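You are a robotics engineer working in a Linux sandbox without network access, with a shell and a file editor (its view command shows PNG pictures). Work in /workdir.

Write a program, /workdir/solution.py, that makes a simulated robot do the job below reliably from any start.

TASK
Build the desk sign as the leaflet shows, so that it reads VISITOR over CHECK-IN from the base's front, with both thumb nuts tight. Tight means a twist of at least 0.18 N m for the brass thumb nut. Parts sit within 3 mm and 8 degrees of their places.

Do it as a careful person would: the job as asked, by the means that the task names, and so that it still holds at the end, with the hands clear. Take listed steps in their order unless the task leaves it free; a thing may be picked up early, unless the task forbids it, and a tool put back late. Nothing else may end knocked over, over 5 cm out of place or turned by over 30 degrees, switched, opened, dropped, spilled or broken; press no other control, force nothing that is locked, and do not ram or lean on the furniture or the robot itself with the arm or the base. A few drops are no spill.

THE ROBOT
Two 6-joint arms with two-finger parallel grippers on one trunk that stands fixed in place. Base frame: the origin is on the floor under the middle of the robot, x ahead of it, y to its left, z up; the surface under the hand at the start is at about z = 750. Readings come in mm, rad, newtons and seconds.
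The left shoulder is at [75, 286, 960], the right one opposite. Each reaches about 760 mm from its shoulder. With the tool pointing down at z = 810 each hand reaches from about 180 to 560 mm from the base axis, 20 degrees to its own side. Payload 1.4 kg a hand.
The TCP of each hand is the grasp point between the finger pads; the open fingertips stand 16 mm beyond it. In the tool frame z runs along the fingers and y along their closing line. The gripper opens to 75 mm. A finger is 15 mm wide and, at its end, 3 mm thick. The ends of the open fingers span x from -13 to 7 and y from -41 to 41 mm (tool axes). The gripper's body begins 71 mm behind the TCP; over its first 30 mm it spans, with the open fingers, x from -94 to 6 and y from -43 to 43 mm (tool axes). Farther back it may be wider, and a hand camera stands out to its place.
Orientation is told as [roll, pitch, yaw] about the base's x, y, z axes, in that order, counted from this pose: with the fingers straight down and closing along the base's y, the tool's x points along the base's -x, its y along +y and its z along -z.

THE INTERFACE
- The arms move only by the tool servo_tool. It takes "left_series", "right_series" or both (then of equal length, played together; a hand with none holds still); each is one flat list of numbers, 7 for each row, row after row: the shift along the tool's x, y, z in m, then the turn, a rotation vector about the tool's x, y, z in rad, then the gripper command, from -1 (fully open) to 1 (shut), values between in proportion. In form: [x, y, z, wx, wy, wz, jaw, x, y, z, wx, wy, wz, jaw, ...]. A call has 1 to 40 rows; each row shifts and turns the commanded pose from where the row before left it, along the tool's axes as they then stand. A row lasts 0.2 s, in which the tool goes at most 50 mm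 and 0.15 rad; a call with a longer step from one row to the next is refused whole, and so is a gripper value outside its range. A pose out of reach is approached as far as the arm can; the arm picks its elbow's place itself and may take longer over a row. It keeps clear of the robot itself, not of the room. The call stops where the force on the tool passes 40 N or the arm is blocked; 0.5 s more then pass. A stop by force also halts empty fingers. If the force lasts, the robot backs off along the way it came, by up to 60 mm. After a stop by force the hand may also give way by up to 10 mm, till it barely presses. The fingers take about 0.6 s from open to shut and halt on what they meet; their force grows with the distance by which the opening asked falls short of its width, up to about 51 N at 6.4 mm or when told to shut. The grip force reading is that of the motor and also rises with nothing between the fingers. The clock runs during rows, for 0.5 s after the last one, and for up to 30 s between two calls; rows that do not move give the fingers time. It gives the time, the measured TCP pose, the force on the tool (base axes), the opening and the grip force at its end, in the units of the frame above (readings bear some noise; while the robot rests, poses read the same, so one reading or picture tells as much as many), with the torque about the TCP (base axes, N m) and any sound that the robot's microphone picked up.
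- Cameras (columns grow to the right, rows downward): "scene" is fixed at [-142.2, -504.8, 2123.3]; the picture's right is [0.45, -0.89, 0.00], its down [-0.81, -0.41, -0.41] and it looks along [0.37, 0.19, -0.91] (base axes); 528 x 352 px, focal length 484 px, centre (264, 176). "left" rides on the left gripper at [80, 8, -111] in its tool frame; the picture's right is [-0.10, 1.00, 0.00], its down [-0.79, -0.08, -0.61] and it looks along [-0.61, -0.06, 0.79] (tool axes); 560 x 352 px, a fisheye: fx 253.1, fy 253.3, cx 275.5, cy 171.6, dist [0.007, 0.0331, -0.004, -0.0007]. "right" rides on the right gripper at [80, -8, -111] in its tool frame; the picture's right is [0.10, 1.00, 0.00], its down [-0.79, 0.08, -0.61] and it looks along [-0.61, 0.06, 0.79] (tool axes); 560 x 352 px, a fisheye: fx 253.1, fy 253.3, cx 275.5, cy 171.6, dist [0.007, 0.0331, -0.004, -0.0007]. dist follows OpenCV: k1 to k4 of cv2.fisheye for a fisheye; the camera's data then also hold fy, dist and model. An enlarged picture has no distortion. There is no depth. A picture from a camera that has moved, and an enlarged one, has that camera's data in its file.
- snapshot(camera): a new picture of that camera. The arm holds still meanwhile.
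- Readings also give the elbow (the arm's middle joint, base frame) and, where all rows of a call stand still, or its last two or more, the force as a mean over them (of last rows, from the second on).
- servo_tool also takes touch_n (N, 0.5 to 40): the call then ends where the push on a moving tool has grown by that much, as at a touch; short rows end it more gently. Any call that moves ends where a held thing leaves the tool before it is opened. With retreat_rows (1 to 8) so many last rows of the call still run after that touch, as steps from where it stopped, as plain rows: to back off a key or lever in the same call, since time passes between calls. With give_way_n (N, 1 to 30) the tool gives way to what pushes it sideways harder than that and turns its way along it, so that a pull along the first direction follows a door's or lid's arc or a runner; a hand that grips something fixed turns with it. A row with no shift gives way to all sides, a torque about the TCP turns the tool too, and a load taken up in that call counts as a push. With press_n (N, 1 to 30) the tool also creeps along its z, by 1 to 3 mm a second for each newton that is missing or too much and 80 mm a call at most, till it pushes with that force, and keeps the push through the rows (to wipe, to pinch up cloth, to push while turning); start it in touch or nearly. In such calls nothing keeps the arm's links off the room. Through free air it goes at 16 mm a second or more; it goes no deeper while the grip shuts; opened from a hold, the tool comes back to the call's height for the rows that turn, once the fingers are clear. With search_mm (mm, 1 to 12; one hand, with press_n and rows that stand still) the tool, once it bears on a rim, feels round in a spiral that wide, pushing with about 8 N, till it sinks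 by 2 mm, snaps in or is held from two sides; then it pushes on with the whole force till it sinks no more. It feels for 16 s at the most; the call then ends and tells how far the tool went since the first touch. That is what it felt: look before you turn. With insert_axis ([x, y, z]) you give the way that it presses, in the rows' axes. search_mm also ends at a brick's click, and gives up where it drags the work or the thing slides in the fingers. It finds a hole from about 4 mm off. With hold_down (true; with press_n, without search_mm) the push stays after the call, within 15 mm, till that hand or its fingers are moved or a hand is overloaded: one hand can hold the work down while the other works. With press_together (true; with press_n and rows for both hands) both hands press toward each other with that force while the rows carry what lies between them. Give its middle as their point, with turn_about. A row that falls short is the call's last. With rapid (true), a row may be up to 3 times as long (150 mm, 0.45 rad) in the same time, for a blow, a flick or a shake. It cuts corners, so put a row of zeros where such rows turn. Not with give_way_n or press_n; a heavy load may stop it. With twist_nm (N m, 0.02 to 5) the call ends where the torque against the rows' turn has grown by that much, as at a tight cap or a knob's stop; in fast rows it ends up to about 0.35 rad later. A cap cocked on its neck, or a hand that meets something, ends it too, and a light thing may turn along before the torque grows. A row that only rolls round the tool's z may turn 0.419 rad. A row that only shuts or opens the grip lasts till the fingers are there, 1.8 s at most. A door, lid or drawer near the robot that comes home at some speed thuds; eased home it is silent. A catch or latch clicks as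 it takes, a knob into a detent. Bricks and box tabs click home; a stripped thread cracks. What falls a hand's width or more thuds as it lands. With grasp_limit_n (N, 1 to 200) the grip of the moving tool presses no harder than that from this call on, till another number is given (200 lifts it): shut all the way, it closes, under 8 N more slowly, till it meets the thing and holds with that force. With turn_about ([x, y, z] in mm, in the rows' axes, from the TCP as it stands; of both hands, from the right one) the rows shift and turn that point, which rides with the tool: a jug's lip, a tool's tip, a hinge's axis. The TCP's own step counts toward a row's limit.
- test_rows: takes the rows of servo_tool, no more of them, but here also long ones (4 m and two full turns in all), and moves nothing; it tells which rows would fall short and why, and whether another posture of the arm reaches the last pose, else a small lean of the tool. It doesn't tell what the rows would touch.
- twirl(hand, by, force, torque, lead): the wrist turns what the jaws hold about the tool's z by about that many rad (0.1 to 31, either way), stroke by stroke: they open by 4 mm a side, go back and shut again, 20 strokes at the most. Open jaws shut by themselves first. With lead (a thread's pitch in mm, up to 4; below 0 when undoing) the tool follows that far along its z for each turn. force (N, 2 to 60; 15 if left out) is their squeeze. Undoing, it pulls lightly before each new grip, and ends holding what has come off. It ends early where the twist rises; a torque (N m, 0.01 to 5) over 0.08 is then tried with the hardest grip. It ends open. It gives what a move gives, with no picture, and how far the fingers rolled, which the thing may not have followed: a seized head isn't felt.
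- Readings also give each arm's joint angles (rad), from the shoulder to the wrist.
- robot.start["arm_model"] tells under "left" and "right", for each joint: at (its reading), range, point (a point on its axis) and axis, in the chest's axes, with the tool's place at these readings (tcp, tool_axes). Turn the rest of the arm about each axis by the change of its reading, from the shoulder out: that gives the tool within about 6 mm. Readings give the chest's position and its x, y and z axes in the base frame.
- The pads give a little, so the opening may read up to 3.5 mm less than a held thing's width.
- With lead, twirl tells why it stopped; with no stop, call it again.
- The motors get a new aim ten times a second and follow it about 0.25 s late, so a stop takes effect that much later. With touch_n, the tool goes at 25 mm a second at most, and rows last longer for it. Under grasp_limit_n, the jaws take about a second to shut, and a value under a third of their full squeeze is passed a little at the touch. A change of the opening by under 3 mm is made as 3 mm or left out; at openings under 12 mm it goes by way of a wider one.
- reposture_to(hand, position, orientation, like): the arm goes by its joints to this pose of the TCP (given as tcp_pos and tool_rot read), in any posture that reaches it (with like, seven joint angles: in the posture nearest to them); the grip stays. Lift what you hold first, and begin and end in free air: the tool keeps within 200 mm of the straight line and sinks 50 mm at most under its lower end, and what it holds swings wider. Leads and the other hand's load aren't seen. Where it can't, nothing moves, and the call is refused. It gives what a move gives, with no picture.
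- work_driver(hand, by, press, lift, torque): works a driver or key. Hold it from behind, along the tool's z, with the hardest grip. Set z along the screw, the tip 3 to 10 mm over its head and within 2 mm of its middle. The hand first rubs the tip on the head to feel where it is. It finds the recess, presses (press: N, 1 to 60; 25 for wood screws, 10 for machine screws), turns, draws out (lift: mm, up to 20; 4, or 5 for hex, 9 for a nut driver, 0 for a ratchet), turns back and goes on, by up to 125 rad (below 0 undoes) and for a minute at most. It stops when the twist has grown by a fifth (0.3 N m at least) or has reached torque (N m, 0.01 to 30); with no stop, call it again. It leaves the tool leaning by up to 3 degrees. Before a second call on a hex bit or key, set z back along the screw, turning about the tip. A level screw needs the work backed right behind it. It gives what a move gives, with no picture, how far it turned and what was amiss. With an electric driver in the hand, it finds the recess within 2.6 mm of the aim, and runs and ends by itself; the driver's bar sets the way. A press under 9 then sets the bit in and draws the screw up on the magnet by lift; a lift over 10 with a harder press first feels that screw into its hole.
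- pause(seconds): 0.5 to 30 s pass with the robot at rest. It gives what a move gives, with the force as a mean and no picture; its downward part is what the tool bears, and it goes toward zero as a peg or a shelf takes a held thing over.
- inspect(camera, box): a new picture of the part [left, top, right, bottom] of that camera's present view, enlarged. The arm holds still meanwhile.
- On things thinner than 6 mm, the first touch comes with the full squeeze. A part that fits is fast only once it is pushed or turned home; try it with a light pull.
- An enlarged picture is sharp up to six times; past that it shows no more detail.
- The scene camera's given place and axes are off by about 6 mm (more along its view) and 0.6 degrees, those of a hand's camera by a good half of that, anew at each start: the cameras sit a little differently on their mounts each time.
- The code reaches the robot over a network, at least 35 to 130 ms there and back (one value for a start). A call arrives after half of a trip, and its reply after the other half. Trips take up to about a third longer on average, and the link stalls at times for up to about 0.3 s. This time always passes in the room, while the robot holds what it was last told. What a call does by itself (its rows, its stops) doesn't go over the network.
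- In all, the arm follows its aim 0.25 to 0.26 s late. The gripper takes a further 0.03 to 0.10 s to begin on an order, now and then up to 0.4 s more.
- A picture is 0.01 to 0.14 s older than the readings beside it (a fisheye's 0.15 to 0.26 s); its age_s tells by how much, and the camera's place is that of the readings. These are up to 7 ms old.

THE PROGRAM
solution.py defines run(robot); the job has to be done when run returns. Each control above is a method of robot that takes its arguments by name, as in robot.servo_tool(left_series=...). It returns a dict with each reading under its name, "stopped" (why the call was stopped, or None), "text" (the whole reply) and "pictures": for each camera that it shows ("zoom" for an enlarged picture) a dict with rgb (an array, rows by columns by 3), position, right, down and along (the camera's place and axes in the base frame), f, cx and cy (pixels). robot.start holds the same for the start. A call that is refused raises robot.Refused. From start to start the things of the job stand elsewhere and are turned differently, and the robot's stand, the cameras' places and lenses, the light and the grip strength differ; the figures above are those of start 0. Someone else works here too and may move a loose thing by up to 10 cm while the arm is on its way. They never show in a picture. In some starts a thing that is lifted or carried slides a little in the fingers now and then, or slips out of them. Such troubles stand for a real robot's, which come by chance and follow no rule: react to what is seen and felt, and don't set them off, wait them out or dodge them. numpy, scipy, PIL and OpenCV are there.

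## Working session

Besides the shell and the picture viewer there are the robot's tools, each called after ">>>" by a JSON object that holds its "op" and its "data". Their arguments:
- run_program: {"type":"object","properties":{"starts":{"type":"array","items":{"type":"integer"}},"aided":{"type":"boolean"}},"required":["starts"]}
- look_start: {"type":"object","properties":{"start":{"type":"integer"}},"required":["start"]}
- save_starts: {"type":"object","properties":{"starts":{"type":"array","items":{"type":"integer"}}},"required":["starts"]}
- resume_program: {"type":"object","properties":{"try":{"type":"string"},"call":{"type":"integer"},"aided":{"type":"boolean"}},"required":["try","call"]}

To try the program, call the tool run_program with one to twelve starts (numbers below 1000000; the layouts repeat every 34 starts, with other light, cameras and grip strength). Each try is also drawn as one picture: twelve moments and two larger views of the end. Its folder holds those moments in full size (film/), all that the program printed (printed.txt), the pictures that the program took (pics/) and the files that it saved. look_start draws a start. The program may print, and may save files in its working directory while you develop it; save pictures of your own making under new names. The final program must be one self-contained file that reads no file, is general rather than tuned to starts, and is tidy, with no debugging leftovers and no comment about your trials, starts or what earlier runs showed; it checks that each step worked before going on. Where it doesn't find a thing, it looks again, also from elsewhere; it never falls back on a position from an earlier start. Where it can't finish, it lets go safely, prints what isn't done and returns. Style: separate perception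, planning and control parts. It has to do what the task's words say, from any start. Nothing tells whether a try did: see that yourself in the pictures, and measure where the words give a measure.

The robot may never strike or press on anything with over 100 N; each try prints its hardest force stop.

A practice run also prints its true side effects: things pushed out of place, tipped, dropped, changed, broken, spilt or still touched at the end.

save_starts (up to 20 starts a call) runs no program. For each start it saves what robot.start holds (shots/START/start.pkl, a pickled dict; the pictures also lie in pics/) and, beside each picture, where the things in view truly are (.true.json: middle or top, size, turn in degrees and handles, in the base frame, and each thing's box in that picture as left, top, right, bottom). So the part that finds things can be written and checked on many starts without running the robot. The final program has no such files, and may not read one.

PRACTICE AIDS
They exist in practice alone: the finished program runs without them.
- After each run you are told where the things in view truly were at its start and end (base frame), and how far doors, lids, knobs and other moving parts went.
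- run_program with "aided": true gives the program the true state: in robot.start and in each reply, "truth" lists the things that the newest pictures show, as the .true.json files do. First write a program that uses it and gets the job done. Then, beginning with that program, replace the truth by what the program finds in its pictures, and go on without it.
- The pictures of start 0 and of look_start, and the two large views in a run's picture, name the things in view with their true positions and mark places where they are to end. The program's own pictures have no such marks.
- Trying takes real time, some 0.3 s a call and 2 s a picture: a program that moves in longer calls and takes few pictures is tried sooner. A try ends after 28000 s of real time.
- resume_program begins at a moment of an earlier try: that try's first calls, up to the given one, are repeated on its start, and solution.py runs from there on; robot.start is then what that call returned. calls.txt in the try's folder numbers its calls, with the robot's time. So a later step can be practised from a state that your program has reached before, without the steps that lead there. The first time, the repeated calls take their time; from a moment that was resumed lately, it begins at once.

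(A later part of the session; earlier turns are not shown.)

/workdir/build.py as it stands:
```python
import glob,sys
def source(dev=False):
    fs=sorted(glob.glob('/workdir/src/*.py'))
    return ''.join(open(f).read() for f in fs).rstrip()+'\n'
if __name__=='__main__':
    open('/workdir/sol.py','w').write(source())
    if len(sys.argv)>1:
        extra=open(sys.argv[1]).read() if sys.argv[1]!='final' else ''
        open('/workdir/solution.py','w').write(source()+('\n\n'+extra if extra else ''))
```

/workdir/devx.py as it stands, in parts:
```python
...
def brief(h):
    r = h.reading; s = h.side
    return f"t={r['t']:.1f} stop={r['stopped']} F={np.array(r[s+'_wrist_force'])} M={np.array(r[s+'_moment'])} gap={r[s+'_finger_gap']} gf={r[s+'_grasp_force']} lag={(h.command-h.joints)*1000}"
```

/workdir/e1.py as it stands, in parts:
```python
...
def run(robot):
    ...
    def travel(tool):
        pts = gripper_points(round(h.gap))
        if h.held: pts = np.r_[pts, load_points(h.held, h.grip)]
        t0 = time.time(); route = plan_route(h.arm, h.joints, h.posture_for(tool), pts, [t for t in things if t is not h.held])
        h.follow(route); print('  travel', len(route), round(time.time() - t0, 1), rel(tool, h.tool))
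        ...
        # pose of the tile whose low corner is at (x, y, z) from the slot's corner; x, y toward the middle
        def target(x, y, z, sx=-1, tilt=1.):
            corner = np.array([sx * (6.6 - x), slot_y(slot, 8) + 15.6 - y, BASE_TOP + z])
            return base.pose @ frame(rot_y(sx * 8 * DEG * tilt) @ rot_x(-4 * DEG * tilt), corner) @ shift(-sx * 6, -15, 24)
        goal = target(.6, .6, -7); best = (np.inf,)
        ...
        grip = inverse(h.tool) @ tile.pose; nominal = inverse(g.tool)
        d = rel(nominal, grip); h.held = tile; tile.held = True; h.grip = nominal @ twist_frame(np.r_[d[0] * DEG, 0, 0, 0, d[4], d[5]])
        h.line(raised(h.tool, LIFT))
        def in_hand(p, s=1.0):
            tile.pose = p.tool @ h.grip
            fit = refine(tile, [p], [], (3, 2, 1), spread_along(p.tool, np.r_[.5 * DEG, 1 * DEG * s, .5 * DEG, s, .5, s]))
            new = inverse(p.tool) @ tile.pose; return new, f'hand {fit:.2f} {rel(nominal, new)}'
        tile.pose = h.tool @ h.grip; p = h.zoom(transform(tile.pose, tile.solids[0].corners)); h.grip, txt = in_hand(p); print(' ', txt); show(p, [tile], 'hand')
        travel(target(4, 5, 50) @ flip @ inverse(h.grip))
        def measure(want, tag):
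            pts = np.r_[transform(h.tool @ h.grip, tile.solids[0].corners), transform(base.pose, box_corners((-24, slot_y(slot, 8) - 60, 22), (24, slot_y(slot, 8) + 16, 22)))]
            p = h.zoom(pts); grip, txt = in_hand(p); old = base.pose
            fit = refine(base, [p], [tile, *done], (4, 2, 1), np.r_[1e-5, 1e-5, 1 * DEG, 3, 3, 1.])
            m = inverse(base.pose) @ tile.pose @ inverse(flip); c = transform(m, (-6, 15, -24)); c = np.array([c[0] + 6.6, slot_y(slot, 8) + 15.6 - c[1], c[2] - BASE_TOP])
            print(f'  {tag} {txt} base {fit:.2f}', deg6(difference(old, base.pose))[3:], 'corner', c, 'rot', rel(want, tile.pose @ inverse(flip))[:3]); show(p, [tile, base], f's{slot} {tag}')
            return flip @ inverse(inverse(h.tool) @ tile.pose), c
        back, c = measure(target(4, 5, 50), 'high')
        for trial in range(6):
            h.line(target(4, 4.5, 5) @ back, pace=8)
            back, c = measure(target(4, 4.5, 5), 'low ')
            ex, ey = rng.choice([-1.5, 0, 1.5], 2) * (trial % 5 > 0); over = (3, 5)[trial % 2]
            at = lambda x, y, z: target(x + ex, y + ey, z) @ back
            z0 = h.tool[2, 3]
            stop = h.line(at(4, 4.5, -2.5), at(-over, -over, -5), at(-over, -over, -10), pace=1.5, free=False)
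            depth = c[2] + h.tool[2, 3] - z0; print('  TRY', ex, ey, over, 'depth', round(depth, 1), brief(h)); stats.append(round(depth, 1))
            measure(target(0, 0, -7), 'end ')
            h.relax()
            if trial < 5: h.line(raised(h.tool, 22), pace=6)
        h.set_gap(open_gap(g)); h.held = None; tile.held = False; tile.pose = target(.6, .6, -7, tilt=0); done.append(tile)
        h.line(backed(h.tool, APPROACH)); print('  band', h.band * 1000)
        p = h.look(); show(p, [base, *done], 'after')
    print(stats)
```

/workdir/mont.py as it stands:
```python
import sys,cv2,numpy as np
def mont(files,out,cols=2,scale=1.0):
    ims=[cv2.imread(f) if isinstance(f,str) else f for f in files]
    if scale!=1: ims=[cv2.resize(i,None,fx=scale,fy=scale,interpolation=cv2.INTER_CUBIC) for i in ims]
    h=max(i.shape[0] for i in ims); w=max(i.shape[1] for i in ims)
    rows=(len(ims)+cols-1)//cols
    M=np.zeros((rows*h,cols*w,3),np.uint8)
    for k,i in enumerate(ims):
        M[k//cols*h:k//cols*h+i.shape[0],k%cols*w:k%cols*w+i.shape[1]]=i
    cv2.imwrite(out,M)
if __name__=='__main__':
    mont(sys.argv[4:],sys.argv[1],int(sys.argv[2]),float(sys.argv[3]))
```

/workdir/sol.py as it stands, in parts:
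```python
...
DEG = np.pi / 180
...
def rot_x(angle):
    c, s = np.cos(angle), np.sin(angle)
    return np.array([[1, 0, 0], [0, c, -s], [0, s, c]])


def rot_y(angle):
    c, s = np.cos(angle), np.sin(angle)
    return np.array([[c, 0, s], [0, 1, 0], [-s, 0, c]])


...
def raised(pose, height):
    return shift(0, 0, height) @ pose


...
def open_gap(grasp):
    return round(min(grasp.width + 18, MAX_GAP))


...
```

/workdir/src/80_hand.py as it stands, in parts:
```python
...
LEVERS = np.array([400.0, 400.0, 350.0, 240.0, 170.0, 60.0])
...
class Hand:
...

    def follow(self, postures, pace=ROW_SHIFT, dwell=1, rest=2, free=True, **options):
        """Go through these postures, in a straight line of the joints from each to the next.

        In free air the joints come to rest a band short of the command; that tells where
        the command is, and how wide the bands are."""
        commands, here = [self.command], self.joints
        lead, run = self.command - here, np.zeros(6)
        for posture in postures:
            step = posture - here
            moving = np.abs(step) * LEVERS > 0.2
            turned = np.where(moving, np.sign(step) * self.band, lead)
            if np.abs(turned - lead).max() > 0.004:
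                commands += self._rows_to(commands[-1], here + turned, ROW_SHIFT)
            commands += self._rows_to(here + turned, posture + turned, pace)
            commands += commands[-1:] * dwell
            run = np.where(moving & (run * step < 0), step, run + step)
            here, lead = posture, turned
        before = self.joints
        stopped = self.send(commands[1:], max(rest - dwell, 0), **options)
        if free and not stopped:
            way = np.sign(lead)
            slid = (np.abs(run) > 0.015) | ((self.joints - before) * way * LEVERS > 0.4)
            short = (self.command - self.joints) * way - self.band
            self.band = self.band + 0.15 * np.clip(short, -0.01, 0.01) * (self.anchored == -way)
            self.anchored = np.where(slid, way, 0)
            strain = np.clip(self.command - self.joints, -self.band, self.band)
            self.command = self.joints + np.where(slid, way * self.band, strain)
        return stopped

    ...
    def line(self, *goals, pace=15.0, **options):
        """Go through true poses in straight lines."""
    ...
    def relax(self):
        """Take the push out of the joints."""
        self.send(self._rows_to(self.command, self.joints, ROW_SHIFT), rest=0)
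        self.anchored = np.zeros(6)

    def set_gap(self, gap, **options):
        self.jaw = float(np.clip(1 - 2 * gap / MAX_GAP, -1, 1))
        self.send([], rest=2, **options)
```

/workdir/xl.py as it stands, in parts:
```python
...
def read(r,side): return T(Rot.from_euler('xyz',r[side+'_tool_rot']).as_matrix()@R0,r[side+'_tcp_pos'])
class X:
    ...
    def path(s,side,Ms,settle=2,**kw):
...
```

>>> {"op": "run_program", "data": {"starts": [0,5]}}

```text
start 0: the program ran to its end; ended at 261 s after 142 calls; force stops 0; side effects: none; picture: runs/010_start0/film.png
truly, at the start (base frame, mm): slotted rail middle [465.0, -249.0, 771.0], turned -92.0 degrees; top rail middle [403.0, -247.0, 769.0], turned -92.0 degrees; letter c tile middle [186.0, -86.0, 774.0], turned 82.0 degrees; letter h tile middle [357.0, -541.0, 779.0], turned -90.0 degrees; letter e tile middle [517.0, 153.0, 774.0], turned -179.0 degrees; letter c tile middle [271.0, -726.0, 774.0], turned -159.0 degrees; letter k tile middle [562.0, -603.0, 774.0], turned -175.0 degrees; dash tile middle [344.0, 164.0, 774.0], turned 169.0 degrees; letter i tile middle [350.0, 50.0, 779.0], turned -90.0 degrees; letter n tile middle [153.0, -597.0, 774.0], turned 66.0 degrees; letter v tile middle [287.0, 190.0, 774.0], turned -121.0 degrees; letter i tile middle [432.0, -593.0, 779.0], turned -90.0 degrees; letter s tile middle [425.0, 102.0, 779.0], turned -90.0 degrees; letter i tile middle [313.0, -691.0, 774.0], turned 169.0 degrees; letter t tile middle [218.0, 56.0, 774.0], turned -65.0 degrees; letter o tile middle [506.0, -478.0, 774.0], turned -56.0 degrees
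truly, at the end (base frame, mm): slotted rail middle [465.0, -249.0, 771.0], turned -92.0 degrees; top rail middle [403.0, -247.0, 769.0], turned -92.0 degrees; letter c tile middle [186.0, -86.0, 774.0], turned 82.0 degrees; letter h tile middle [358.0, -541.0, 779.0], turned -89.0 degrees; letter e tile middle [517.0, 153.0, 774.0], turned -179.0 degrees; letter c tile middle [271.0, -726.0, 774.0], turned -159.0 degrees; letter k tile middle [562.0, -603.0, 774.0], turned -175.0 degrees; dash tile middle [344.0, 164.0, 774.0], turned 169.0 degrees; letter i tile middle [350.0, 50.0, 779.0], turned -90.0 degrees; letter n tile middle [310.0, -335.0, 789.0], turned -90.0 degrees; letter v tile middle [287.0, 190.0, 774.0], turned -121.0 degrees; letter i tile middle [311.0, -199.0, 789.0], turned 90.0 degrees; letter s tile middle [425.0, 102.0, 779.0], turned -90.0 degrees; letter i tile middle [313.0, -691.0, 774.0], turned 169.0 degrees; letter t tile middle [218.0, 56.0, 774.0], turned -65.0 degrees; letter o tile middle [311.0, -164.0, 789.0], turned 90.0 degrees
th -3.3 t=206.5 stop=None F=[-0.1  0.5  7.2] M=[0.01 0.13 0.05] gap=12.0 gf=51.0 lag=[  5.52  36.43  19.46 -19.85   9.16   2.62]
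  end  hand 0.54 [ 1.26 -0.45  1.26 -0.29  0.87  0.54] base 0.77 [-0.77 -0.11  0.2 ] corner [ 0.81  1.15 -2.86] rot [-0.11 -0.75 -1.29]
  low  hand 0.58 [ 0.24 -0.74  1.97 -0.32  0.19 -0.18] base 0.75 [0.71 0.21 0.02] corner [4.49 4.99 5.94] rot [ 0.13 -0.18 -0.27]
  TRY 0.0 1.5 5 depth -3.7 t=216.9 stop=None F=[-0.5 -0.3  8.2] M=[-0.02  0.1   0.02] gap=12.0 gf=51.0 lag=[  5.65  27.36  26.35 -21.72  11.95  12.33]
  end  hand 0.54 [ 1.31 -0.41  1.31 -0.25  0.69  0.45] base 0.84 [-0.95  0.15  0.1 ] corner [ 0.67  1.31 -3.19] rot [-0.52 -0.71 -0.62]
  low  hand 0.60 [-0.21 -0.67  1.88 -0.31  0.19 -0.03] base 0.73 [ 0.44 -0.97 -0.18] corner [0.62 4.97 3.23] rot [-0.34  0.46 -0.04]
  TRY -1.5 -1.5 3 depth -4.0 t=226.4 stop=None F=[-0.1 -0.7  7.3] M=[0.1  0.07 0.1 ] gap=12.0 gf=51.2 lag=[  5.73  30.05  23.15 -19.38  10.78   7.13]
  end  hand 0.53 [ 0.06 -0.61  1.81 -0.32  0.3   0.03] base 0.83 [-0.3   0.76  0.26] corner [ 0.76 -0.16 -4.03] rot [-1.01 -0.98 -0.33]
  low  hand 0.58 [ 0.47 -0.6   1.92 -0.26  0.04 -0.34] base 0.74 [1.27 0.28 0.04] corner [4.75 3.6  4.98] rot [0.55 0.21 0.18]
  TRY -1.5 0.0 5 depth -4.1 t=236.6 stop=None F=[-0.4 -1.1  6.7] M=[0.06 0.06 0.1 ] gap=12.0 gf=51.1 lag=[  7.2   25.22  23.44 -12.62  10.48   6.97]
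  end  hand 0.52 [ 0.06 -0.56  1.85 -0.26  0.09 -0.18] base 0.83 [-1.43 -0.17  0.01] corner [ 0.86  0.7  -4.42] rot [-1.9  -1.29 -0.51]
  low  hand 0.63 [ 0.22 -0.77  1.92 -0.31  0.09 -0.37] base 0.72 [ 1.49 -0.4   0.05] corner [3.54 3.37 4.67] rot [-0.05 -0.42 -0.22]
  TRY 1.5 -1.5 3 depth -3.2 t=246.6 stop=None F=[-0.3 -0.3  7.5] M=[0.14 0.08 0.08] gap=12.0 gf=50.9 lag=[  8.87  29.55  25.37 -28.27   9.94  14.53]
  end  hand 0.53 [ 1.81 -0.56  1.37 -0.34  1.24  0.49] base 0.74 [-1.23  0.22 -0.61] corner [ 2.93 -0.13 -1.64] rot [-0.03 -0.54 -0.52]
  low  hand 0.59 [-0.01 -0.82  2.07 -0.34  0.19 -0.17] base 0.70 [ 0.59 -0.13  0.48] corner [3.68 4.09 3.94] rot [-0.26 -0.05  0.41]
  TRY 0.0 0.0 5 depth -4.0 t=256.8 stop=None F=[-1.7 -0.2  9.7] M=[0.06 0.1  0.12] gap=12.0 gf=50.9 lag=[  8.96  22.34  29.71 -24.47  11.71  10.95]
  end  hand 0.54 [-0.18 -0.68  1.91 -0.32  0.24 -0.17] base 0.83 [-0.72 -0.02 -0.29] corner [ 0.77  0.7  -4.19] rot [-1.59 -0.56 -0.43]
  band [ 3.38 14.34 14.08 10.62 14.3  10.49]
[-1.8, -1.7, -2.5, -1.9, -5.1, -1.3, -0.3, 0.5, -2.3, 0.0, -3.5, -2.4, -3.3, -3.7, -4.0, -4.1, -3.2, -4.0]

start 5: the program ran to its end; ended at 263 s after 143 calls; force stops 0; side effects: none; picture: runs/010_start5/film.png
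truly, at the start (base frame, mm): slotted rail middle [516.0, -150.0, 771.0], turned -90.0 degrees; top rail middle [454.0, -150.0, 769.0], turned -90.0 degrees; letter c tile middle [244.0, 169.0, 774.0], turned -66.0 degrees; letter h tile middle [400.0, -449.0, 779.0], turned -93.0 degrees; letter e tile middle [584.0, 92.0, 774.0], turned 25.0 degrees; letter c tile middle [243.0, -409.0, 774.0], turned -49.0 degrees; letter k tile middle [516.0, -410.0, 774.0], turned -56.0 degrees; dash tile middle [217.0, 88.0, 774.0], turned 69.0 degrees; letter i tile middle [400.0, 150.0, 779.0], turned -90.0 degrees; letter n tile middle [267.0, -95.0, 774.0], turned -80.0 degrees; letter v tile middle [356.0, 311.0, 774.0], turned -171.0 degrees; letter i tile middle [472.0, -504.0, 779.0], turned -93.0 degrees; letter s tile middle [475.0, 202.0, 779.0], turned -90.0 degrees; letter i tile middle [239.0, -220.0, 774.0], turned -13.0 degrees; letter t tile middle [256.0, 23.0, 774.0], turned -75.0 degrees; letter o tile middle [532.0, -356.0, 774.0], turned 85.0 degrees
truly, at the end (base frame, mm): slotted rail middle [516.0, -150.0, 771.0], turned -90.0 degrees; top rail middle [454.0, -150.0, 769.0], turned -90.0 degrees; letter c tile middle [244.0, 169.0, 774.0], turned -66.0 degrees; letter h tile middle [361.0, -99.0, 789.0], turned 90.0 degrees; letter e tile middle [584.0, 92.0, 774.0], turned 25.0 degrees; letter c tile middle [361.0, -232.0, 792.0], turned 89.0 degrees; letter k tile middle [516.0, -410.0, 774.0], turned -56.0 degrees; dash tile middle [217.0, 88.0, 774.0], turned 69.0 degrees; letter i tile middle [400.0, 150.0, 779.0], turned -90.0 degrees; letter n tile middle [267.0, -95.0, 774.0], turned -80.0 degrees; letter v tile middle [356.0, 311.0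, 774.0], turned -171.0 degrees; letter i tile middle [361.0, -65.0, 789.0], turned 90.0 degrees; letter s tile middle [475.0, 202.0, 779.0], turned -90.0 degrees; letter i tile middle [239.0, -220.0, 774.0], turned -13.0 degrees; letter t tile middle [256.0, 23.0, 774.0], turned -75.0 degrees; letter o tile middle [532.0, -356.0, 774.0], turned 85.0 degrees
.0 -0.0 3 depth -1.4 t=207.6 stop=None F=[1.1 0.3 9.2] M=[0.14 0.03 0.1 ] gap=12.2 gf=56.3 lag=[  6.15  32.31  22.53 -13.92  28.06   7.98]
  end  hand 0.70 [ 0.82 -0.01  0.79  0.77 -0.2  -0.87] base 0.81 [-0.97  0.76  0.5 ] corner [ 5.9  3.  -2.5] rot [-1.74 -1.94 -0.12]
  low  hand 0.74 [ 0.26 -0.07  0.5   0.7  -0.11 -1.09] base 0.74 [ 0.62 -0.89 -0.37] corner [4.37 2.72 5.97] rot [ 0.42 -0.16 -0.19]
  TRY 0.0 1.5 5 depth -4.8 t=217.9 stop=None F=[ 0.6 -1.8  5.2] M=[0.01 0.07 0.07] gap=12.2 gf=56.2 lag=[ 7.2  25.74 20.26 -9.02  7.24 12.11]
  end  hand 0.70 [-0.16  0.16  0.05  0.51  0.19 -0.94] base 0.83 [-0.42  0.63 -0.23] corner [ 1.7   0.28 -4.86] rot [-0.33 -1.56 -0.62]
  low  hand 0.73 [ 0.7  -0.03  0.62  0.68 -0.03 -0.62] base 0.67 [ 1.2  -0.42  0.33] corner [3.92 4.8  6.12] rot [-0.43 -0.27  0.13]
  TRY -1.5 -1.5 3 depth -4.7 t=228.1 stop=None F=[ 0.3 -1.3  6. ] M=[-0.02  0.05  0.14] gap=12.2 gf=56.0 lag=[  6.2   23.89  24.41 -20.53  14.4   10.14]
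  end  hand 0.71 [ 0.41  0.09 -0.    0.45  0.46  0.11] base 0.86 [-1.32  0.4  -0.01] corner [ 1.61  0.62 -4.21] rot [-0.96 -1.02 -0.76]
  low  hand 0.69 [ 0.5  -0.13  0.38  0.67  0.23 -0.21] base 0.72 [ 1.15 -0.31  0.03] corner [3.35 3.27 6.61] rot [ 0.17  0.04 -0.43]
  TRY -1.5 0.0 5 depth -4.9 t=238.4 stop=None F=[ 0.4 -2.2  3.6] M=[-0.04  0.07  0.07] gap=12.2 gf=56.2 lag=[ 9.52 26.93 17.22 -4.45 13.3  20.14]
  end  hand 0.64 [ 0.26  0.14 -0.03  0.44  0.39  0.14] base 0.82 [-1.05  0.42 -0.18] corner [ 1.59  0.53 -4.91] rot [-0.77 -1.85 -0.27]
  low  hand 0.71 [ 0.43 -0.    0.66  0.74  0.02 -0.91] base 0.75 [ 1.19 -0.46  0.01] corner [1.46 3.7  4.56] rot [-0.03 -0.11  0.29]
  TRY 1.5 -1.5 3 depth -2.6 t=248.3 stop=None F=[-2.2 -1.4  9.5] M=[0.1  0.04 0.07] gap=12.2 gf=56.2 lag=[  8.72  31.08  25.74 -25.74  10.53  12.64]
  end  hand 0.69 [ 0.26 -0.07  0.59  0.73 -0.15 -1.22] base 0.79 [-1.    0.28 -0.17] corner [ 4.87  0.15 -2.39] rot [-0.99 -0.98 -0.19]
  low  hand 0.70 [ 0.48 -0.06  0.54  0.68  0.03 -0.7 ] base 0.68 [ 0.44 -0.67  0.16] corner [4.43 4.81 4.59] rot [-0.08  0.47 -0.24]
  TRY 0.0 0.0 5 depth -3.1 t=258.2 stop=None F=[ 0.  -1.   6.5] M=[-0.11  0.07  0.07] gap=12.1 gf=56.1 lag=[ 6.12 36.66 10.18 -9.8  23.45 16.59]
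  end  hand 0.68 [0.46 0.12 0.02 0.45 0.44 0.19] base 0.86 [-1.03  0.94  0.24] corner [ 1.24  2.97 -2.61] rot [-1.62 -1.91 -0.34]
  band [ 4.39 16.35 15.77 11.33 11.41  9.11]
[-1.3, -1.9, -1.6, -1.8, -1.5, -6.3, -1.7, -0.6, -1.8, -2.1, -1.2, -1.9, -1.4, -4.8, -4.7, -4.9, -2.6, -3.1]
```

```bash
cd /workdir && grep -v 'low  ' runs/010_start5/printed.txt | sed -e 's/stop=None//; s/gap=.*lag/lag/; s/t=[0-9.]*//' | cut -c1-170 | head -42;  grep -v 'low  ' runs/010_start0/printed.txt | sed -e 's/stop=None//; s/gap=.*lag/lag/; s/t=[0-9.]*//' | cut -c1-170 | head -42 | grep 'TRY\|end\|SLOT'
```

```text
SLOT 1 1.811597756770106 [ 470.84 -510.63  778.77] tilt 30.000000000000004 [-0.   -9.86 17.07]
  travel 1 2.5 [-0.17  0.19 -0.31  1.2  -1.57 -1.33]
  look 0.8585564105174516 [-0.   -0.   -0.84  1.51 -1.87 -0.01]
  down [-0.16 -0.22  0.24 -1.56  2.36 -1.13]
  trim 0.8588089203486635 [-0.07 -0.22  0.19 -0.18  0.52  0.65]
  hand 0.74 [-0.98 -0.63  0.45 -0.35 -1.74  2.08]
  travel 2 6.5 [ 0.53  1.01 -0.05  2.67 -1.36  1.61]
  high hand 0.90 [-1.26 -0.5   0.54 -0.47 -1.67  1.96] base 0.86 [ 0.25 -0.1   0.98] corner [ 5.78  7.02 46.35] rot [-1.23 -0.39 -0.15]
  TRY 0.0 0.0 3 depth -1.3   F=[ 1.9 -3.8 10. ] M=[0.   0.1  0.07] lag=[ 20.63  35.07  27.77 -34.35   2.75   8.59]
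  end  hand 0.77 [-1.1  -0.58  0.5  -0.53 -1.3   1.82] base 0.80 [-0.51  1.16 -0.31] corner [ 6.39  4.   -1.1 ] rot [-0.6  -0.65 -1.32]
  TRY 1.5 1.5 5 depth -1.9   F=[-1.5 -3.3  9.2] M=[0.01 0.08 0.07] lag=[ 14.11  38.23  18.56 -15.47  -0.81  11.25]
  end  hand 0.72 [-0.94 -0.38  0.43 -0.52 -1.83  1.98] base 0.82 [-0.72  0.8  -0.57] corner [ 4.95  0.43 -1.15] rot [ 0.11 -1.17 -0.74]
  TRY -1.5 -1.5 3 depth -1.6   F=[ 0.6 -3.5 12.2] M=[ 0.01 -0.03  0.08] lag=[ 14.62  39.41  27.   -42.33  13.81   8.82]
  end  hand 0.78 [-1.06 -0.37  0.5  -0.52 -1.32  1.81] base 0.81 [-0.28  1.27 -0.22] corner [ 3.21  3.41 -1.6 ] rot [-1.23 -0.95 -1.11]
  TRY 1.5 1.5 5 depth -1.8   F=[ 0.8 -2.7 10.4] M=[-0.01  0.08  0.09] lag=[ 15.84  39.51  19.64 -17.79  -3.13   8.94]
  end  hand 0.80 [-0.35 -0.31  0.46 -0.52 -1.65  1.79] base 0.83 [-0.75  0.96 -0.11] corner [ 4.78 -0.07 -1.3 ] rot [ 0.86 -1.07 -0.98]
  TRY -1.5 -1.5 3 depth -1.5   F=[ 0.5 -3.3 12.2] M=[-0.03  0.06  0.04] lag=[ 16.02  39.04  26.11 -36.51  14.76   3.68]
  end  hand 0.75 [-0.71 -0.34  0.44 -0.53 -1.4   1.72] base 0.81 [-1.08  1.23 -0.63] corner [ 4.71  2.83 -1.49] rot [-0.67 -1.08 -1.48]
  TRY 0.0 0.0 5 depth -6.3   F=[ 1.7 -1.4  6. ] M=[-0.07  0.08  0.14] lag=[ 10.92  30.04  14.19 -15.3    7.53  13.78]
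  end  hand 0.55 [-1.24 -0.77  0.56 -0.52 -1.37  3.86] base 0.82 [-0.78  0.91 -0.23] corner [ 1.6   0.37 -4.72] rot [-0.91 -1.61 -0.6 ]
  band [ 4.17 17.06 15.65 12.44 12.43 11.44]
SLOT 2 2.2918808237949477 [ 398.69 -454.05  779.06] tilt 30.000000000000004 [-0.   -9.86 17.07]
  travel 3 4.7 [-0.03  0.23  0.45 -1.42  2.05 -1.35]
  look 0.8313966682892787 [-0.   -0.    0.59  1.79  2.79  1.36]
  down [ 0.22  0.22 -0.34  3.26 -1.76  3.11]
  trim 0.9124090197531898 [-0.12 -0.02 -0.34 -0.44  0.79 -0.11]
  hand 0.98 [-1.32  0.08  0.26 -0.58  3.84 -0.85]
  travel 3 6.3 [-0.55  0.46 -0.    2.85  4.22  1.75]
  high hand 0.84 [-1.47  0.27  0.09 -0.61  3.9  -0.85] base 0.90 [ 1.55 -0.46  0.8 ] corner [-1.95  6.25 45.77] rot [-0.46  0.64  0.09]
  TRY -0.0 0.0 3 depth -1.7   F=[-0.4 -3.   9.8] M=[0.01 0.02 0.03] lag=[ 14.58  40.19  20.08 -23.73   2.19   3.57]
  end  hand 0.84 [-1.29  0.02  0.18 -0.73  3.66 -0.8 ] base 0.91 [-0.81  1.22 -0.52] corner [ 5.22  1.98 -1.21] rot [-0.3  -1.07 -1.2 ]
  TRY -1.5 0.0 5 depth -0.6   F=[-0.2 -3.3 10.5] M=[0.09 0.03 0.14] lag=[ 17.48  37.57  30.61 -37.23   4.24  12.08]
  end  hand 0.86 [-1.41  0.15  0.11 -0.71  3.66 -0.81] base 0.88 [-0.69  0.82 -0.09] corner [ 3.23  0.68 -1.64] rot [-1.51 -1.05 -0.94]
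  TRY 0.0 0.0 3 depth -1.8   F=[-0.8 -2.8  9.5] M=[-0.01  0.04  0.1 ] lag=[ 15.2   38.51  23.05 -22.05   0.33   5.66]
  end  hand 0.82 [-1.32  0.04  0.15 -0.75  3.87 -0.91] base 0.94 [-0.81  1.15 -0.25] corner [ 6.08  0.86 -1.21] rot [-0.24 -1.31 -0.95]
  TRY -1.5 -1.5 5 depth -2.1   F=[-0.8 -4.  11.6] M=[0.06 0.   0.14] lag=[ 20.35  34.27  31.62 -40.     3.37  11.32]
  end  hand 0.88 [-1.39  0.01  0.1  -0.75  3.77 -0.86] base 0.92 [-0.92  0.96 -0.63] corner [ 3.36  0.51 -1.6 ] rot [-1.02 -1.01 -1.12]
  TRY 1.5 1.5 3 depth -1.2   F=[-0.3 -3.4 10.1] M=[0.07 0.04 0.08] lag=[ 11.76  35.91  30.57 -35.21  -5.76   8.48]
  end  hand 0.85 [-1.35  0.06  0.12 -0.74  3.76 -0.86] base 0.92 [-0.47  1.28 -0.3 ] corner [ 5.28  0.78 -1.34] rot [ 0.07 -1.26 -0.61]
  TRY 0.0 0.0 5 depth -1.9   F=[ 1.  -2.3 10.4] M=[0.03 0.05 0.1 ] lag=[ 16.21  34.98  30.32 -39.23  -0.21  14.21]
  end  hand 0.88 [-1.4   0.01  0.13 -0.76  3.75 -0.84] base 0.91 [-0.65  1.27  0.08] corner [ 3.35  0.45 -1.61] rot [-0.39 -1.41 -0.85]
  band [ 3.76 17.17 13.77 12.38 12.37 10.45]
SLOT 1 1.736550152956393 [ 504.42 -490.69  774.  ] tilt 30.00000000000003 [-0.    9.86 17.07]
  TRY 0.0 0.0 3 depth -1.8   F=[-1.  -4.8 14.6] M=[-0.04  0.03  0.07] lag=[ 10.48  41.05  28.01 -33.49   1.9    4.16]
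  end  hand 0.78 [0.51 0.48 1.42 1.49 2.54 2.04] base 0.87 [-0.43  0.42 -0.58] corner [ 4.04  0.15 -1.74] rot [-0.53 -0.93 -0.92]
  TRY 1.5 1.5 5 depth -1.7   F=[-1.1 -4.1 13.6] M=[0.05 0.07 0.15] lag=[ 15.49  42.3   22.92 -19.72   2.47  10.66]
  end  hand 0.78 [0.68 0.34 1.43 1.5  2.23 1.84] base 0.90 [-0.18  0.68 -0.05] corner [ 6.27 -0.37 -1.82] rot [-0.52 -1.58 -0.82]
  TRY -1.5 -1.5 3 depth -2.5   F=[-1.5 -3.6 14.2] M=[0.   0.07 0.09] lag=[ 13.5   38.    28.62 -33.7    5.01   6.94]
  end  hand 0.74 [0.71 0.32 1.34 1.52 2.46 1.94] base 0.86 [-0.29  0.42 -0.48] corner [ 3.52 -0.15 -2.16] rot [-0.8  -1.03 -1.  ]
  TRY 1.5 1.5 5 depth -1.9   F=[-1.7 -5.  14.1] M=[-0.01  0.08  0.05] lag=[ 19.86  38.22  30.54 -33.1    1.97   6.31]
  end  hand 0.80 [0.56 0.09 1.24 1.51 2.53 2.04] base 0.86 [-0.58  0.97 -0.42] corner [ 6.04  1.37 -1.61] rot [-0.62 -1.15 -1.38]
  TRY -1.5 -1.5 3 depth -5.1   F=[ 0.5 -4.4 10. ] M=[-0.11  0.15  0.26] lag=[ 12.77  32.1   23.   -29.82   2.77  22.34]
  end  hand 0.74 [-0.62 -0.07  1.07  1.54  1.22  2.06] base 0.82 [-0.53  0.89 -0.46] corner [ 0.91 -1.68 -4.74] rot [ 0.53 -0.9  -0.29]
  TRY 0.0 0.0 5 depth -1.3   F=[-1.5 -5.1 15. ] M=[0.   0.05 0.1 ] lag=[ 17.65  39.58  33.3  -40.95   2.2   12.17]
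  end  hand 0.72 [0.18 0.12 1.19 1.53 2.05 2.03] base 0.87 [-0.06  0.59  0.61] corner [ 3.7  -0.85 -1.92] rot [-0.1  -1.18 -1.06]
SLOT 2 2.140472843913599 [ 427.43 -605.    778.36] tilt 30.000000000000004 [-0.   -9.86 17.07]
  TRY -0.0 0.0 3 depth -0.3   F=[-3.  -4.8 15.1] M=[-0.05  0.04  0.07] lag=[ 16.    43.67  36.71 -47.9    3.     6.29]
  end  hand 0.78 [-0.76  0.26  0.88 -1.23 -1.99  2.04] base 0.90 [ 0.12  0.09 -0.21] corner [ 5.19  1.06 -1.76] rot [-1.73 -1.18 -1.08]
  TRY -1.5 0.0 5 depth 0.5   F=[-3.9 -5.8 17.5] M=[-0.07  0.03  0.04] lag=[ 19.51  50.13  33.49 -45.25  14.09   9.34]
  end  hand 0.79 [-0.66  0.25  0.87 -1.24 -2.17  2.14] base 0.88 [-0.23  0.57 -0.4 ] corner [ 4.49  1.56 -2.04] rot [-3.07 -1.9  -1.55]
  TRY 0.0 0.0 3 depth -2.3   F=[-2.9 -4.4 14.7] M=[-0.03  0.04  0.04] lag=[ 18.15  39.43  33.83 -44.78  -1.45  13.96]
  end  hand 0.85 [-0.54  0.29  0.92 -1.2  -2.52  2.34] base 0.88 [-0.31  1.57 -0.36] corner [ 4.41  3.08 -1.05] rot [-0.06 -0.64 -0.81]
  TRY -1.5 -1.5 5 depth 0.0   F=[-4.9 -4.7 15.2] M=[-0.06  0.04  0.03] lag=[ 13.65  50.63  27.78 -36.96  16.72   8.51]
  end  hand 0.80 [-0.86  0.31  1.   -1.22 -1.97  1.96] base 0.87 [-0.36  0.11 -0.23] corner [ 3.68 -0.04 -2.37] rot [-2.95 -1.93 -1.17]
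  TRY 1.5 1.5 3 depth -3.5   F=[-2.8 -3.8 15.9] M=[-0.25  0.16  0.1 ] lag=[ 18.99  38.41  30.67 -54.12 -10.68  14.05]
  end  hand 0.79 [-0.67  0.27  1.04 -1.21 -2.32  2.23] base 0.86 [-0.49  1.03 -0.34] corner [ 1.71  4.25 -1.64] rot [ 0.37  0.25 -0.56]
  TRY 0.0 0.0 5 depth -2.4   F=[-3.9 -4.5 15.8] M=[0.01 0.02 0.05] lag=[ 20.52  40.04  27.63 -30.68  -4.73  14.19]
  end  hand 0.77 [-1.04  0.24  0.91 -1.26 -2.3   2.06] base 0.88 [-0.56  1.61 -0.62] corner [ 4.1   1.17 -1.68] rot [-0.13 -1.29 -0.92]
```

```bash
cd /workdir && python - <<'EOF'
s=open('e1.py').read()
s=s.replace("def target(x, y, z, sx=-1, tilt=1.):","def target(x, y, z, beta=12, alpha=4, sx=-1):").replace("rot_y(sx * 8 * DEG * tilt) @ rot_x(-4 * DEG * tilt)","rot_y(sx * beta * DEG) @ rot_x(-alpha * DEG)").replace("tilt=0)","0, 0)")
a=s.index("        travel(target(4, 5, 50)"); 
s=s.replace("target(4, 5, 50)","target(11, 7, 50)")
a=s.index("        for trial in range(6):"); b=s.index("        h.set_gap(open_gap(g)); h.held")
s=s[:a]+'''        for trial in range(6):
            at = lambda *a: target(*a) @ back
            h.line(at(11, 7.5, 7), pace=10); h.line(at(6.5, 5.7, 2.7), pace=3)
            back, c0 = measure(target(4, 4.5, 5), 'low ')
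            h.line(at(2.6, 2.1, 0), at(-2, -2.5, -3), pace=1.5, free=False, least=0.7)
            print('   mid', brief(h)); _, c1 = measure(target(0, 0, -7), 'mid ')
            h.line(at(-1.5, -2, -6, 6, 3), at(-.5, -1, -10, 3, 2), pace=4, free=False)
            print('   fin', brief(h)); _, c2 = measure(target(0, 0, -7, 0, 0), 'end '); stats.append(np.r_[slot, c0, c1, c2])
            h.relax()
            if trial < 5: h.line(raised(h.tool, 18), pace=6); h.line(at(11, 7.5, 20))
'''+s[b:]
s=s.replace("    print(stats)","    np.savetxt('stats.txt', stats, '%5.1f'); print(' ' * 3000)")
open('e1.py','w').write(s)
p='src/80_hand.py'; s=open(p).read()
s=s.replace("free=True, **options):","free=True, least=0.2, **options):")
s=s.replace('''            step = posture - here
            moving = np.abs(step) * LEVERS > 0.2
''','''            step = posture - here
            moving = np.abs(step) * LEVERS > np.where(step * lead >= self.band * np.abs(step) / 2, 0, least)
            posture = np.where(moving, posture, here)
''')
s=s.replace("run = np.where(moving & (run * step < 0), step, run + step)","run = np.where(moving & (run * step < 0), 0, run) + posture - here")
open(p,'w').write(s)
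EOF
python build.py e1.py
```

```text
(no output)
```

>>> {"op": "run_program", "data": {"starts": [0,5]}}

```text
start 0: the program ran to its end; ended at 318 s after 214 calls; force stops 0; side effects: none; picture: runs/011_start0/film.png
truly, at the start (base frame, mm): slotted rail middle [465.0, -249.0, 771.0], turned -92.0 degrees; top rail middle [403.0, -247.0, 769.0], turned -92.0 degrees; letter c tile middle [186.0, -86.0, 774.0], turned 82.0 degrees; letter h tile middle [357.0, -541.0, 779.0], turned -90.0 degrees; letter e tile middle [517.0, 153.0, 774.0], turned -179.0 degrees; letter c tile middle [271.0, -726.0, 774.0], turned -159.0 degrees; letter k tile middle [562.0, -603.0, 774.0], turned -175.0 degrees; dash tile middle [344.0, 164.0, 774.0], turned 169.0 degrees; letter i tile middle [350.0, 50.0, 779.0], turned -90.0 degrees; letter n tile middle [153.0, -597.0, 774.0], turned 66.0 degrees; letter v tile middle [287.0, 190.0, 774.0], turned -121.0 degrees; letter i tile middle [432.0, -593.0, 779.0], turned -90.0 degrees; letter s tile middle [425.0, 102.0, 779.0], turned -90.0 degrees; letter i tile middle [313.0, -691.0, 774.0], turned 169.0 degrees; letter t tile middle [218.0, 56.0, 774.0], turned -65.0 degrees; letter o tile middle [506.0, -478.0, 774.0], turned -56.0 degrees
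truly, at the end (base frame, mm): slotted rail middle [465.0, -249.0, 771.0], turned -92.0 degrees; top rail middle [403.0, -247.0, 769.0], turned -92.0 degrees; letter c tile middle [186.0, -86.0, 774.0], turned 82.0 degrees; letter h tile middle [359.0, -541.0, 779.0], turned -89.0 degrees; letter e tile middle [517.0, 153.0, 774.0], turned -179.0 degrees; letter c tile middle [271.0, -726.0, 774.0], turned -159.0 degrees; letter k tile middle [562.0, -603.0, 774.0], turned -175.0 degrees; dash tile middle [344.0, 164.0, 774.0], turned 169.0 degrees; letter i tile middle [350.0, 50.0, 779.0], turned -90.0 degrees; letter n tile middle [214.0, -348.0, 756.0], turned -71.0 degrees; letter v tile middle [287.0, 190.0, 774.0], turned -121.0 degrees; letter i tile middle [310.0, -200.0, 790.0], turned 89.0 degrees; letter s tile middle [425.0, 102.0, 779.0], turned -90.0 degrees; letter i tile middle [313.0, -691.0, 774.0], turned 169.0 degrees; letter t tile middle [218.0, 56.0, 774.0], turned -65.0 degrees; letter o tile middle [311.0, -165.0, 792.0], turned 89.0 degrees

start 5: the program ran to its end; ended at 322 s after 214 calls; force stops 0; side effects: none; picture: runs/011_start5/film.png
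truly, at the start (base frame, mm): slotted rail middle [516.0, -150.0, 771.0], turned -90.0 degrees; top rail middle [454.0, -150.0, 769.0], turned -90.0 degrees; letter c tile middle [244.0, 169.0, 774.0], turned -66.0 degrees; letter h tile middle [400.0, -449.0, 779.0], turned -93.0 degrees; letter e tile middle [584.0, 92.0, 774.0], turned 25.0 degrees; letter c tile middle [243.0, -409.0, 774.0], turned -49.0 degrees; letter k tile middle [516.0, -410.0, 774.0], turned -56.0 degrees; dash tile middle [217.0, 88.0, 774.0], turned 69.0 degrees; letter i tile middle [400.0, 150.0, 779.0], turned -90.0 degrees; letter n tile middle [267.0, -95.0, 774.0], turned -80.0 degrees; letter v tile middle [356.0, 311.0, 774.0], turned -171.0 degrees; letter i tile middle [472.0, -504.0, 779.0], turned -93.0 degrees; letter s tile middle [475.0, 202.0, 779.0], turned -90.0 degrees; letter i tile middle [239.0, -220.0, 774.0], turned -13.0 degrees; letter t tile middle [256.0, 23.0, 774.0], turned -75.0 degrees; letter o tile middle [532.0, -356.0, 774.0], turned 85.0 degrees
truly, at the end (base frame, mm): slotted rail middle [516.0, -150.0, 771.0], turned -90.0 degrees; top rail middle [454.0, -150.0, 769.0], turned -90.0 degrees; letter c tile middle [244.0, 169.0, 774.0], turned -66.0 degrees; letter h tile middle [361.0, -99.0, 789.0], turned 90.0 degrees; letter e tile middle [584.0, 92.0, 774.0], turned 25.0 degrees; letter c tile middle [361.0, -262.0, 785.0], turned -90.0 degrees; letter k tile middle [518.0, -409.0, 774.0], turned -66.0 degrees; dash tile middle [217.0, 88.0, 774.0], turned 69.0 degrees; letter i tile middle [400.0, 150.0, 779.0], turned -90.0 degrees; letter n tile middle [267.0, -95.0, 774.0], turned -80.0 degrees; letter v tile middle [356.0, 311.0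, 774.0], turned -171.0 degrees; letter i tile middle [361.0, -65.0, 789.0], turned 90.0 degrees; letter s tile middle [475.0, 202.0, 779.0], turned -90.0 degrees; letter i tile middle [239.0, -220.0, 774.0], turned -13.0 degrees; letter t tile middle [256.0, 23.0, 774.0], turned -75.0 degrees; letter o tile middle [532.0, -356.0, 774.0], turned 85.0 degrees
```

```bash
cd /workdir && paste runs/011_start0/stats.txt runs/011_start5/stats.txt
```

```text
  1.0   6.7   5.6   2.6   0.5  -0.4  -2.4   0.2  -0.4  -2.1	  1.0   8.6   5.3   4.5   0.4  -0.2  -0.4   0.6  -0.1  -0.8
  1.0   7.3   6.2   1.8   1.3  -0.6  -1.4   2.2  -1.1  -1.0	  1.0   8.0   6.3   2.9   1.3   0.4  -2.5   1.6  -0.1  -7.3
  1.0   8.7   7.7   1.5   0.1  -1.1  -1.6   0.4  -0.5  -2.2	  1.0   8.2   5.6   2.6   1.3  -1.5  -0.2   4.1  -4.9  -0.0
  1.0   6.4   4.7   2.6   0.6  -0.5  -2.9   0.4   0.3  -7.8	  1.0   8.0   5.9   2.7   1.3   0.5  -2.8   1.4   0.1  -7.2
  1.0   7.6   5.8   2.8   0.3  -0.5  -2.6   0.4   0.4  -7.9	  1.0   8.2   5.9   2.9   1.2  -0.2  -0.9   1.2   0.4  -7.1
  1.0   7.4   5.7   2.0   0.0  -1.8  -1.1   2.8  -4.9  -0.7	  1.0   6.0   6.2   2.2   1.5  -1.1  -0.4   1.8   0.1  -0.7
  2.0   7.4   5.5   2.6   0.9  -0.9  -1.3   0.5  -0.4  -7.2	  2.0   6.5   5.5   2.4   1.2   0.5  -3.2   1.2   0.5  -7.2
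  2.0   8.7   6.9   3.4   1.8  -0.5  -1.3   0.4  -1.4  -5.2	  2.0   6.9   6.0   1.7   2.9   1.8  -2.4   3.2  -0.4  -0.7
  2.0   7.6   7.1   2.1   0.3  -0.3  -2.2   0.4  -1.4  -5.0	  2.0   7.2   7.8   1.4   1.4   0.4  -3.3   1.2   1.1  -6.9
  2.0   6.5   6.2   1.8   0.3  -0.4  -2.0   0.5  -1.2  -5.3	  2.0   7.0   7.1   1.2   1.6  -0.3  -1.1   1.7   0.4  -1.2
  2.0   7.3   6.3   2.0   0.7  -0.6  -3.1   0.4  -1.5  -5.3	  2.0   7.4   5.4   1.6   0.9   0.5  -1.9   1.2   0.5  -7.1
  2.0   7.1   6.6   3.7   0.5  -0.7  -1.4   0.4  -1.4  -5.3	  2.0   9.0   7.3   2.9   1.0   0.5  -2.4   1.1   1.0  -7.0
  6.0   7.7   6.0   0.9  -0.9  -1.6  -1.6   0.9  -2.6  -1.6	  6.0   7.9   7.1   1.9  -0.4  -1.1  -1.0   0.8  -1.8  -7.6
  6.0   6.8   8.2   4.1   1.0  -3.4  -2.4   0.8  -3.6  -1.5	  6.0   6.1   6.2   2.4  -1.6  -2.7  -0.6   2.8  -5.8  -1.4
  6.0   7.0   7.3   2.1  -0.5  -1.8  -3.0  -0.7  -2.7  -1.0	  6.0   8.4   8.5   2.1  -0.6  -1.6  -0.9  -1.0  -1.7  -1.2
  6.0   7.3   7.1   3.3   0.1  -1.3  -3.0   3.6  -1.2  -1.5	  6.0   7.1   5.3   0.8  -0.3  -0.9  -0.8   0.7  -1.5  -6.7
  6.0   5.7   6.3   2.4  -0.3  -1.2  -3.2   3.4  -0.4  -2.0	  6.0   6.2   7.8   3.9   1.2  -0.2  -2.4   0.8  -2.3  -6.9
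  6.0   7.0   4.8   1.0  -0.5  -0.6  -3.1   3.7  -0.9  -1.6	  6.0   7.5   6.1   3.1  -0.1  -2.1  -0.8  -0.3  -2.5  -1.1
```

```bash
cd /workdir && python - <<'EOF'
import sys; sys.path.insert(0,'/workdir')
from mont import mont
import cv2
mont([cv2.imread(f'/workdir/runs/011_start{s}/dbg_{i:03d}.png') for s,i in ((0,45),(0,46),(0,47),(5,45),(5,46),(5,47))],'/workdir/v/a.png',3,1)
EOF
sed -e 's/stop=None//; s/gap=.*lag/lag/; s/t=[0-9.]*//' runs/011_start5/printed.txt | grep -A22 'SLOT 6' | cut -c1-170
```

```text
SLOT 6 1.0238569339702623 [ 242.25 -412.25  774.  ] tilt 0.0 [-0.  0. 16.]
  travel 3 5.2 [-0.29  0.05 -0.05 -2.5   0.47  1.32]
  look 0.9328907750500013 [-0.    0.    0.26  1.31 -1.63 -0.18]
  down [-0.22 -0.25  0.18  1.25 -0.3  -0.58]
  trim 1.616146696687931 [-0.4   0.13  0.14 -0.97  1.1  -0.69]
  hand 0.58 [ 0.13 -0.23 -0.08  0.42  1.13 -0.42]
  travel 3 6.4 [-0.5   0.27 -0.52  0.1   1.67  1.16]
  high hand 0.71 [ 0.5  -0.21  0.14  0.69  0.86 -0.64] base 0.68 [0.88 0.2  0.16] corner [ 7.83  6.73 47.99] rot [-0.59  0.45  0.76]
  low  hand 0.71 [ 0.29  0.14  0.83  0.72  0.68 -1.18] base 0.77 [-1.36  0.52 -0.14] corner [7.94 7.13 1.86] rot [ 0.11 -0.58  0.62]
   mid   F=[ 0.4 -1.4  3.2] M=[0.05 0.1  0.08] lag=[  7.06  14.21  21.43 -17.7   -6.31   9.74]
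  mid  hand 0.72 [ 0.05  0.37  0.32  0.54  1.02 -0.49] base 0.90 [-0.08 -0.03 -0.04] corner [-0.37 -1.12 -1.03] rot [-0.04 -0.41 -0.56]
   fin   F=[-4.6 -2.4  0.5] M=[-0.02 -0.06 -0.04] lag=[ -4.63  13.15  -5.86   2.29  20.97 -13.18]
  end  hand 0.72 [-1.31 -0.06  0.22  0.76 -0.26 -0.81] base 0.85 [ 0.74 -0.42  0.3 ] corner [ 0.84 -1.82 -7.56] rot [-0.99 -3.08 -0.71]
  low  hand 0.72 [ 0.64  0.07  0.82  0.74  0.51 -1.15] base 0.85 [-0.88  0.73 -0.21] corner [6.09 6.18 2.4 ] rot [-0.38 -0.03  0.2 ]
   mid   F=[ 1.3 -0.9  3.1] M=[-0.04  0.05  0.06] lag=[  2.76  14.4   23.45 -21.72  13.38   8.05]
  mid  hand 0.71 [-0.2   0.31  0.34  0.55  1.13 -0.43] base 0.88 [ 0.27 -0.23 -0.05] corner [-1.61 -2.69 -0.59] rot [ 0.73 -0.08 -0.46]
   fin   F=[-5.5 -0.5  4.9] M=[ 0.05  0.   -0.04] lag=[-11.77  35.69  -4.23  -5.02  10.9   -9.84]
  end  hand 0.72 [-0.22  0.13  0.42  0.75  0.71 -1.38] base 0.92 [ 0.73 -1.15 -0.27] corner [ 2.79 -5.81 -1.38] rot [-0.87 -3.99 -0.03]
  low  hand 0.72 [ 0.31  0.13  0.89  0.76  0.68 -1.13] base 0.76 [-0.18  1.42  1.02] corner [8.35 8.53 2.11] rot [ 0.43 -0.23 -0.12]
   mid   F=[2.1 0.  3.8] M=[0.03 0.13 0.08] lag=[ 4.63 19.39  9.91 -4.41 -2.33  7.69]
  mid  hand 0.71 [-0.01  0.34  0.21  0.54  1.05 -0.47] base 0.88 [-0.73  0.19 -0.66] corner [-0.61 -1.57 -0.86] rot [ 0.1  -0.68 -0.74]
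   fin   F=[-5.5 -0.7  5.7] M=[ 0.06 -0.02 -0.04] lag=[-13.31  35.67  -7.59 -14.49  25.59 -15.7 ]
  end  hand 0.71 [ 0.01  0.12  0.71  0.79  0.69 -1.23] base 0.86 [ 0.9  -0.88 -0.6 ] corner [-0.96 -1.74 -1.19] rot [-2.33 -3.52 -0.06]
```

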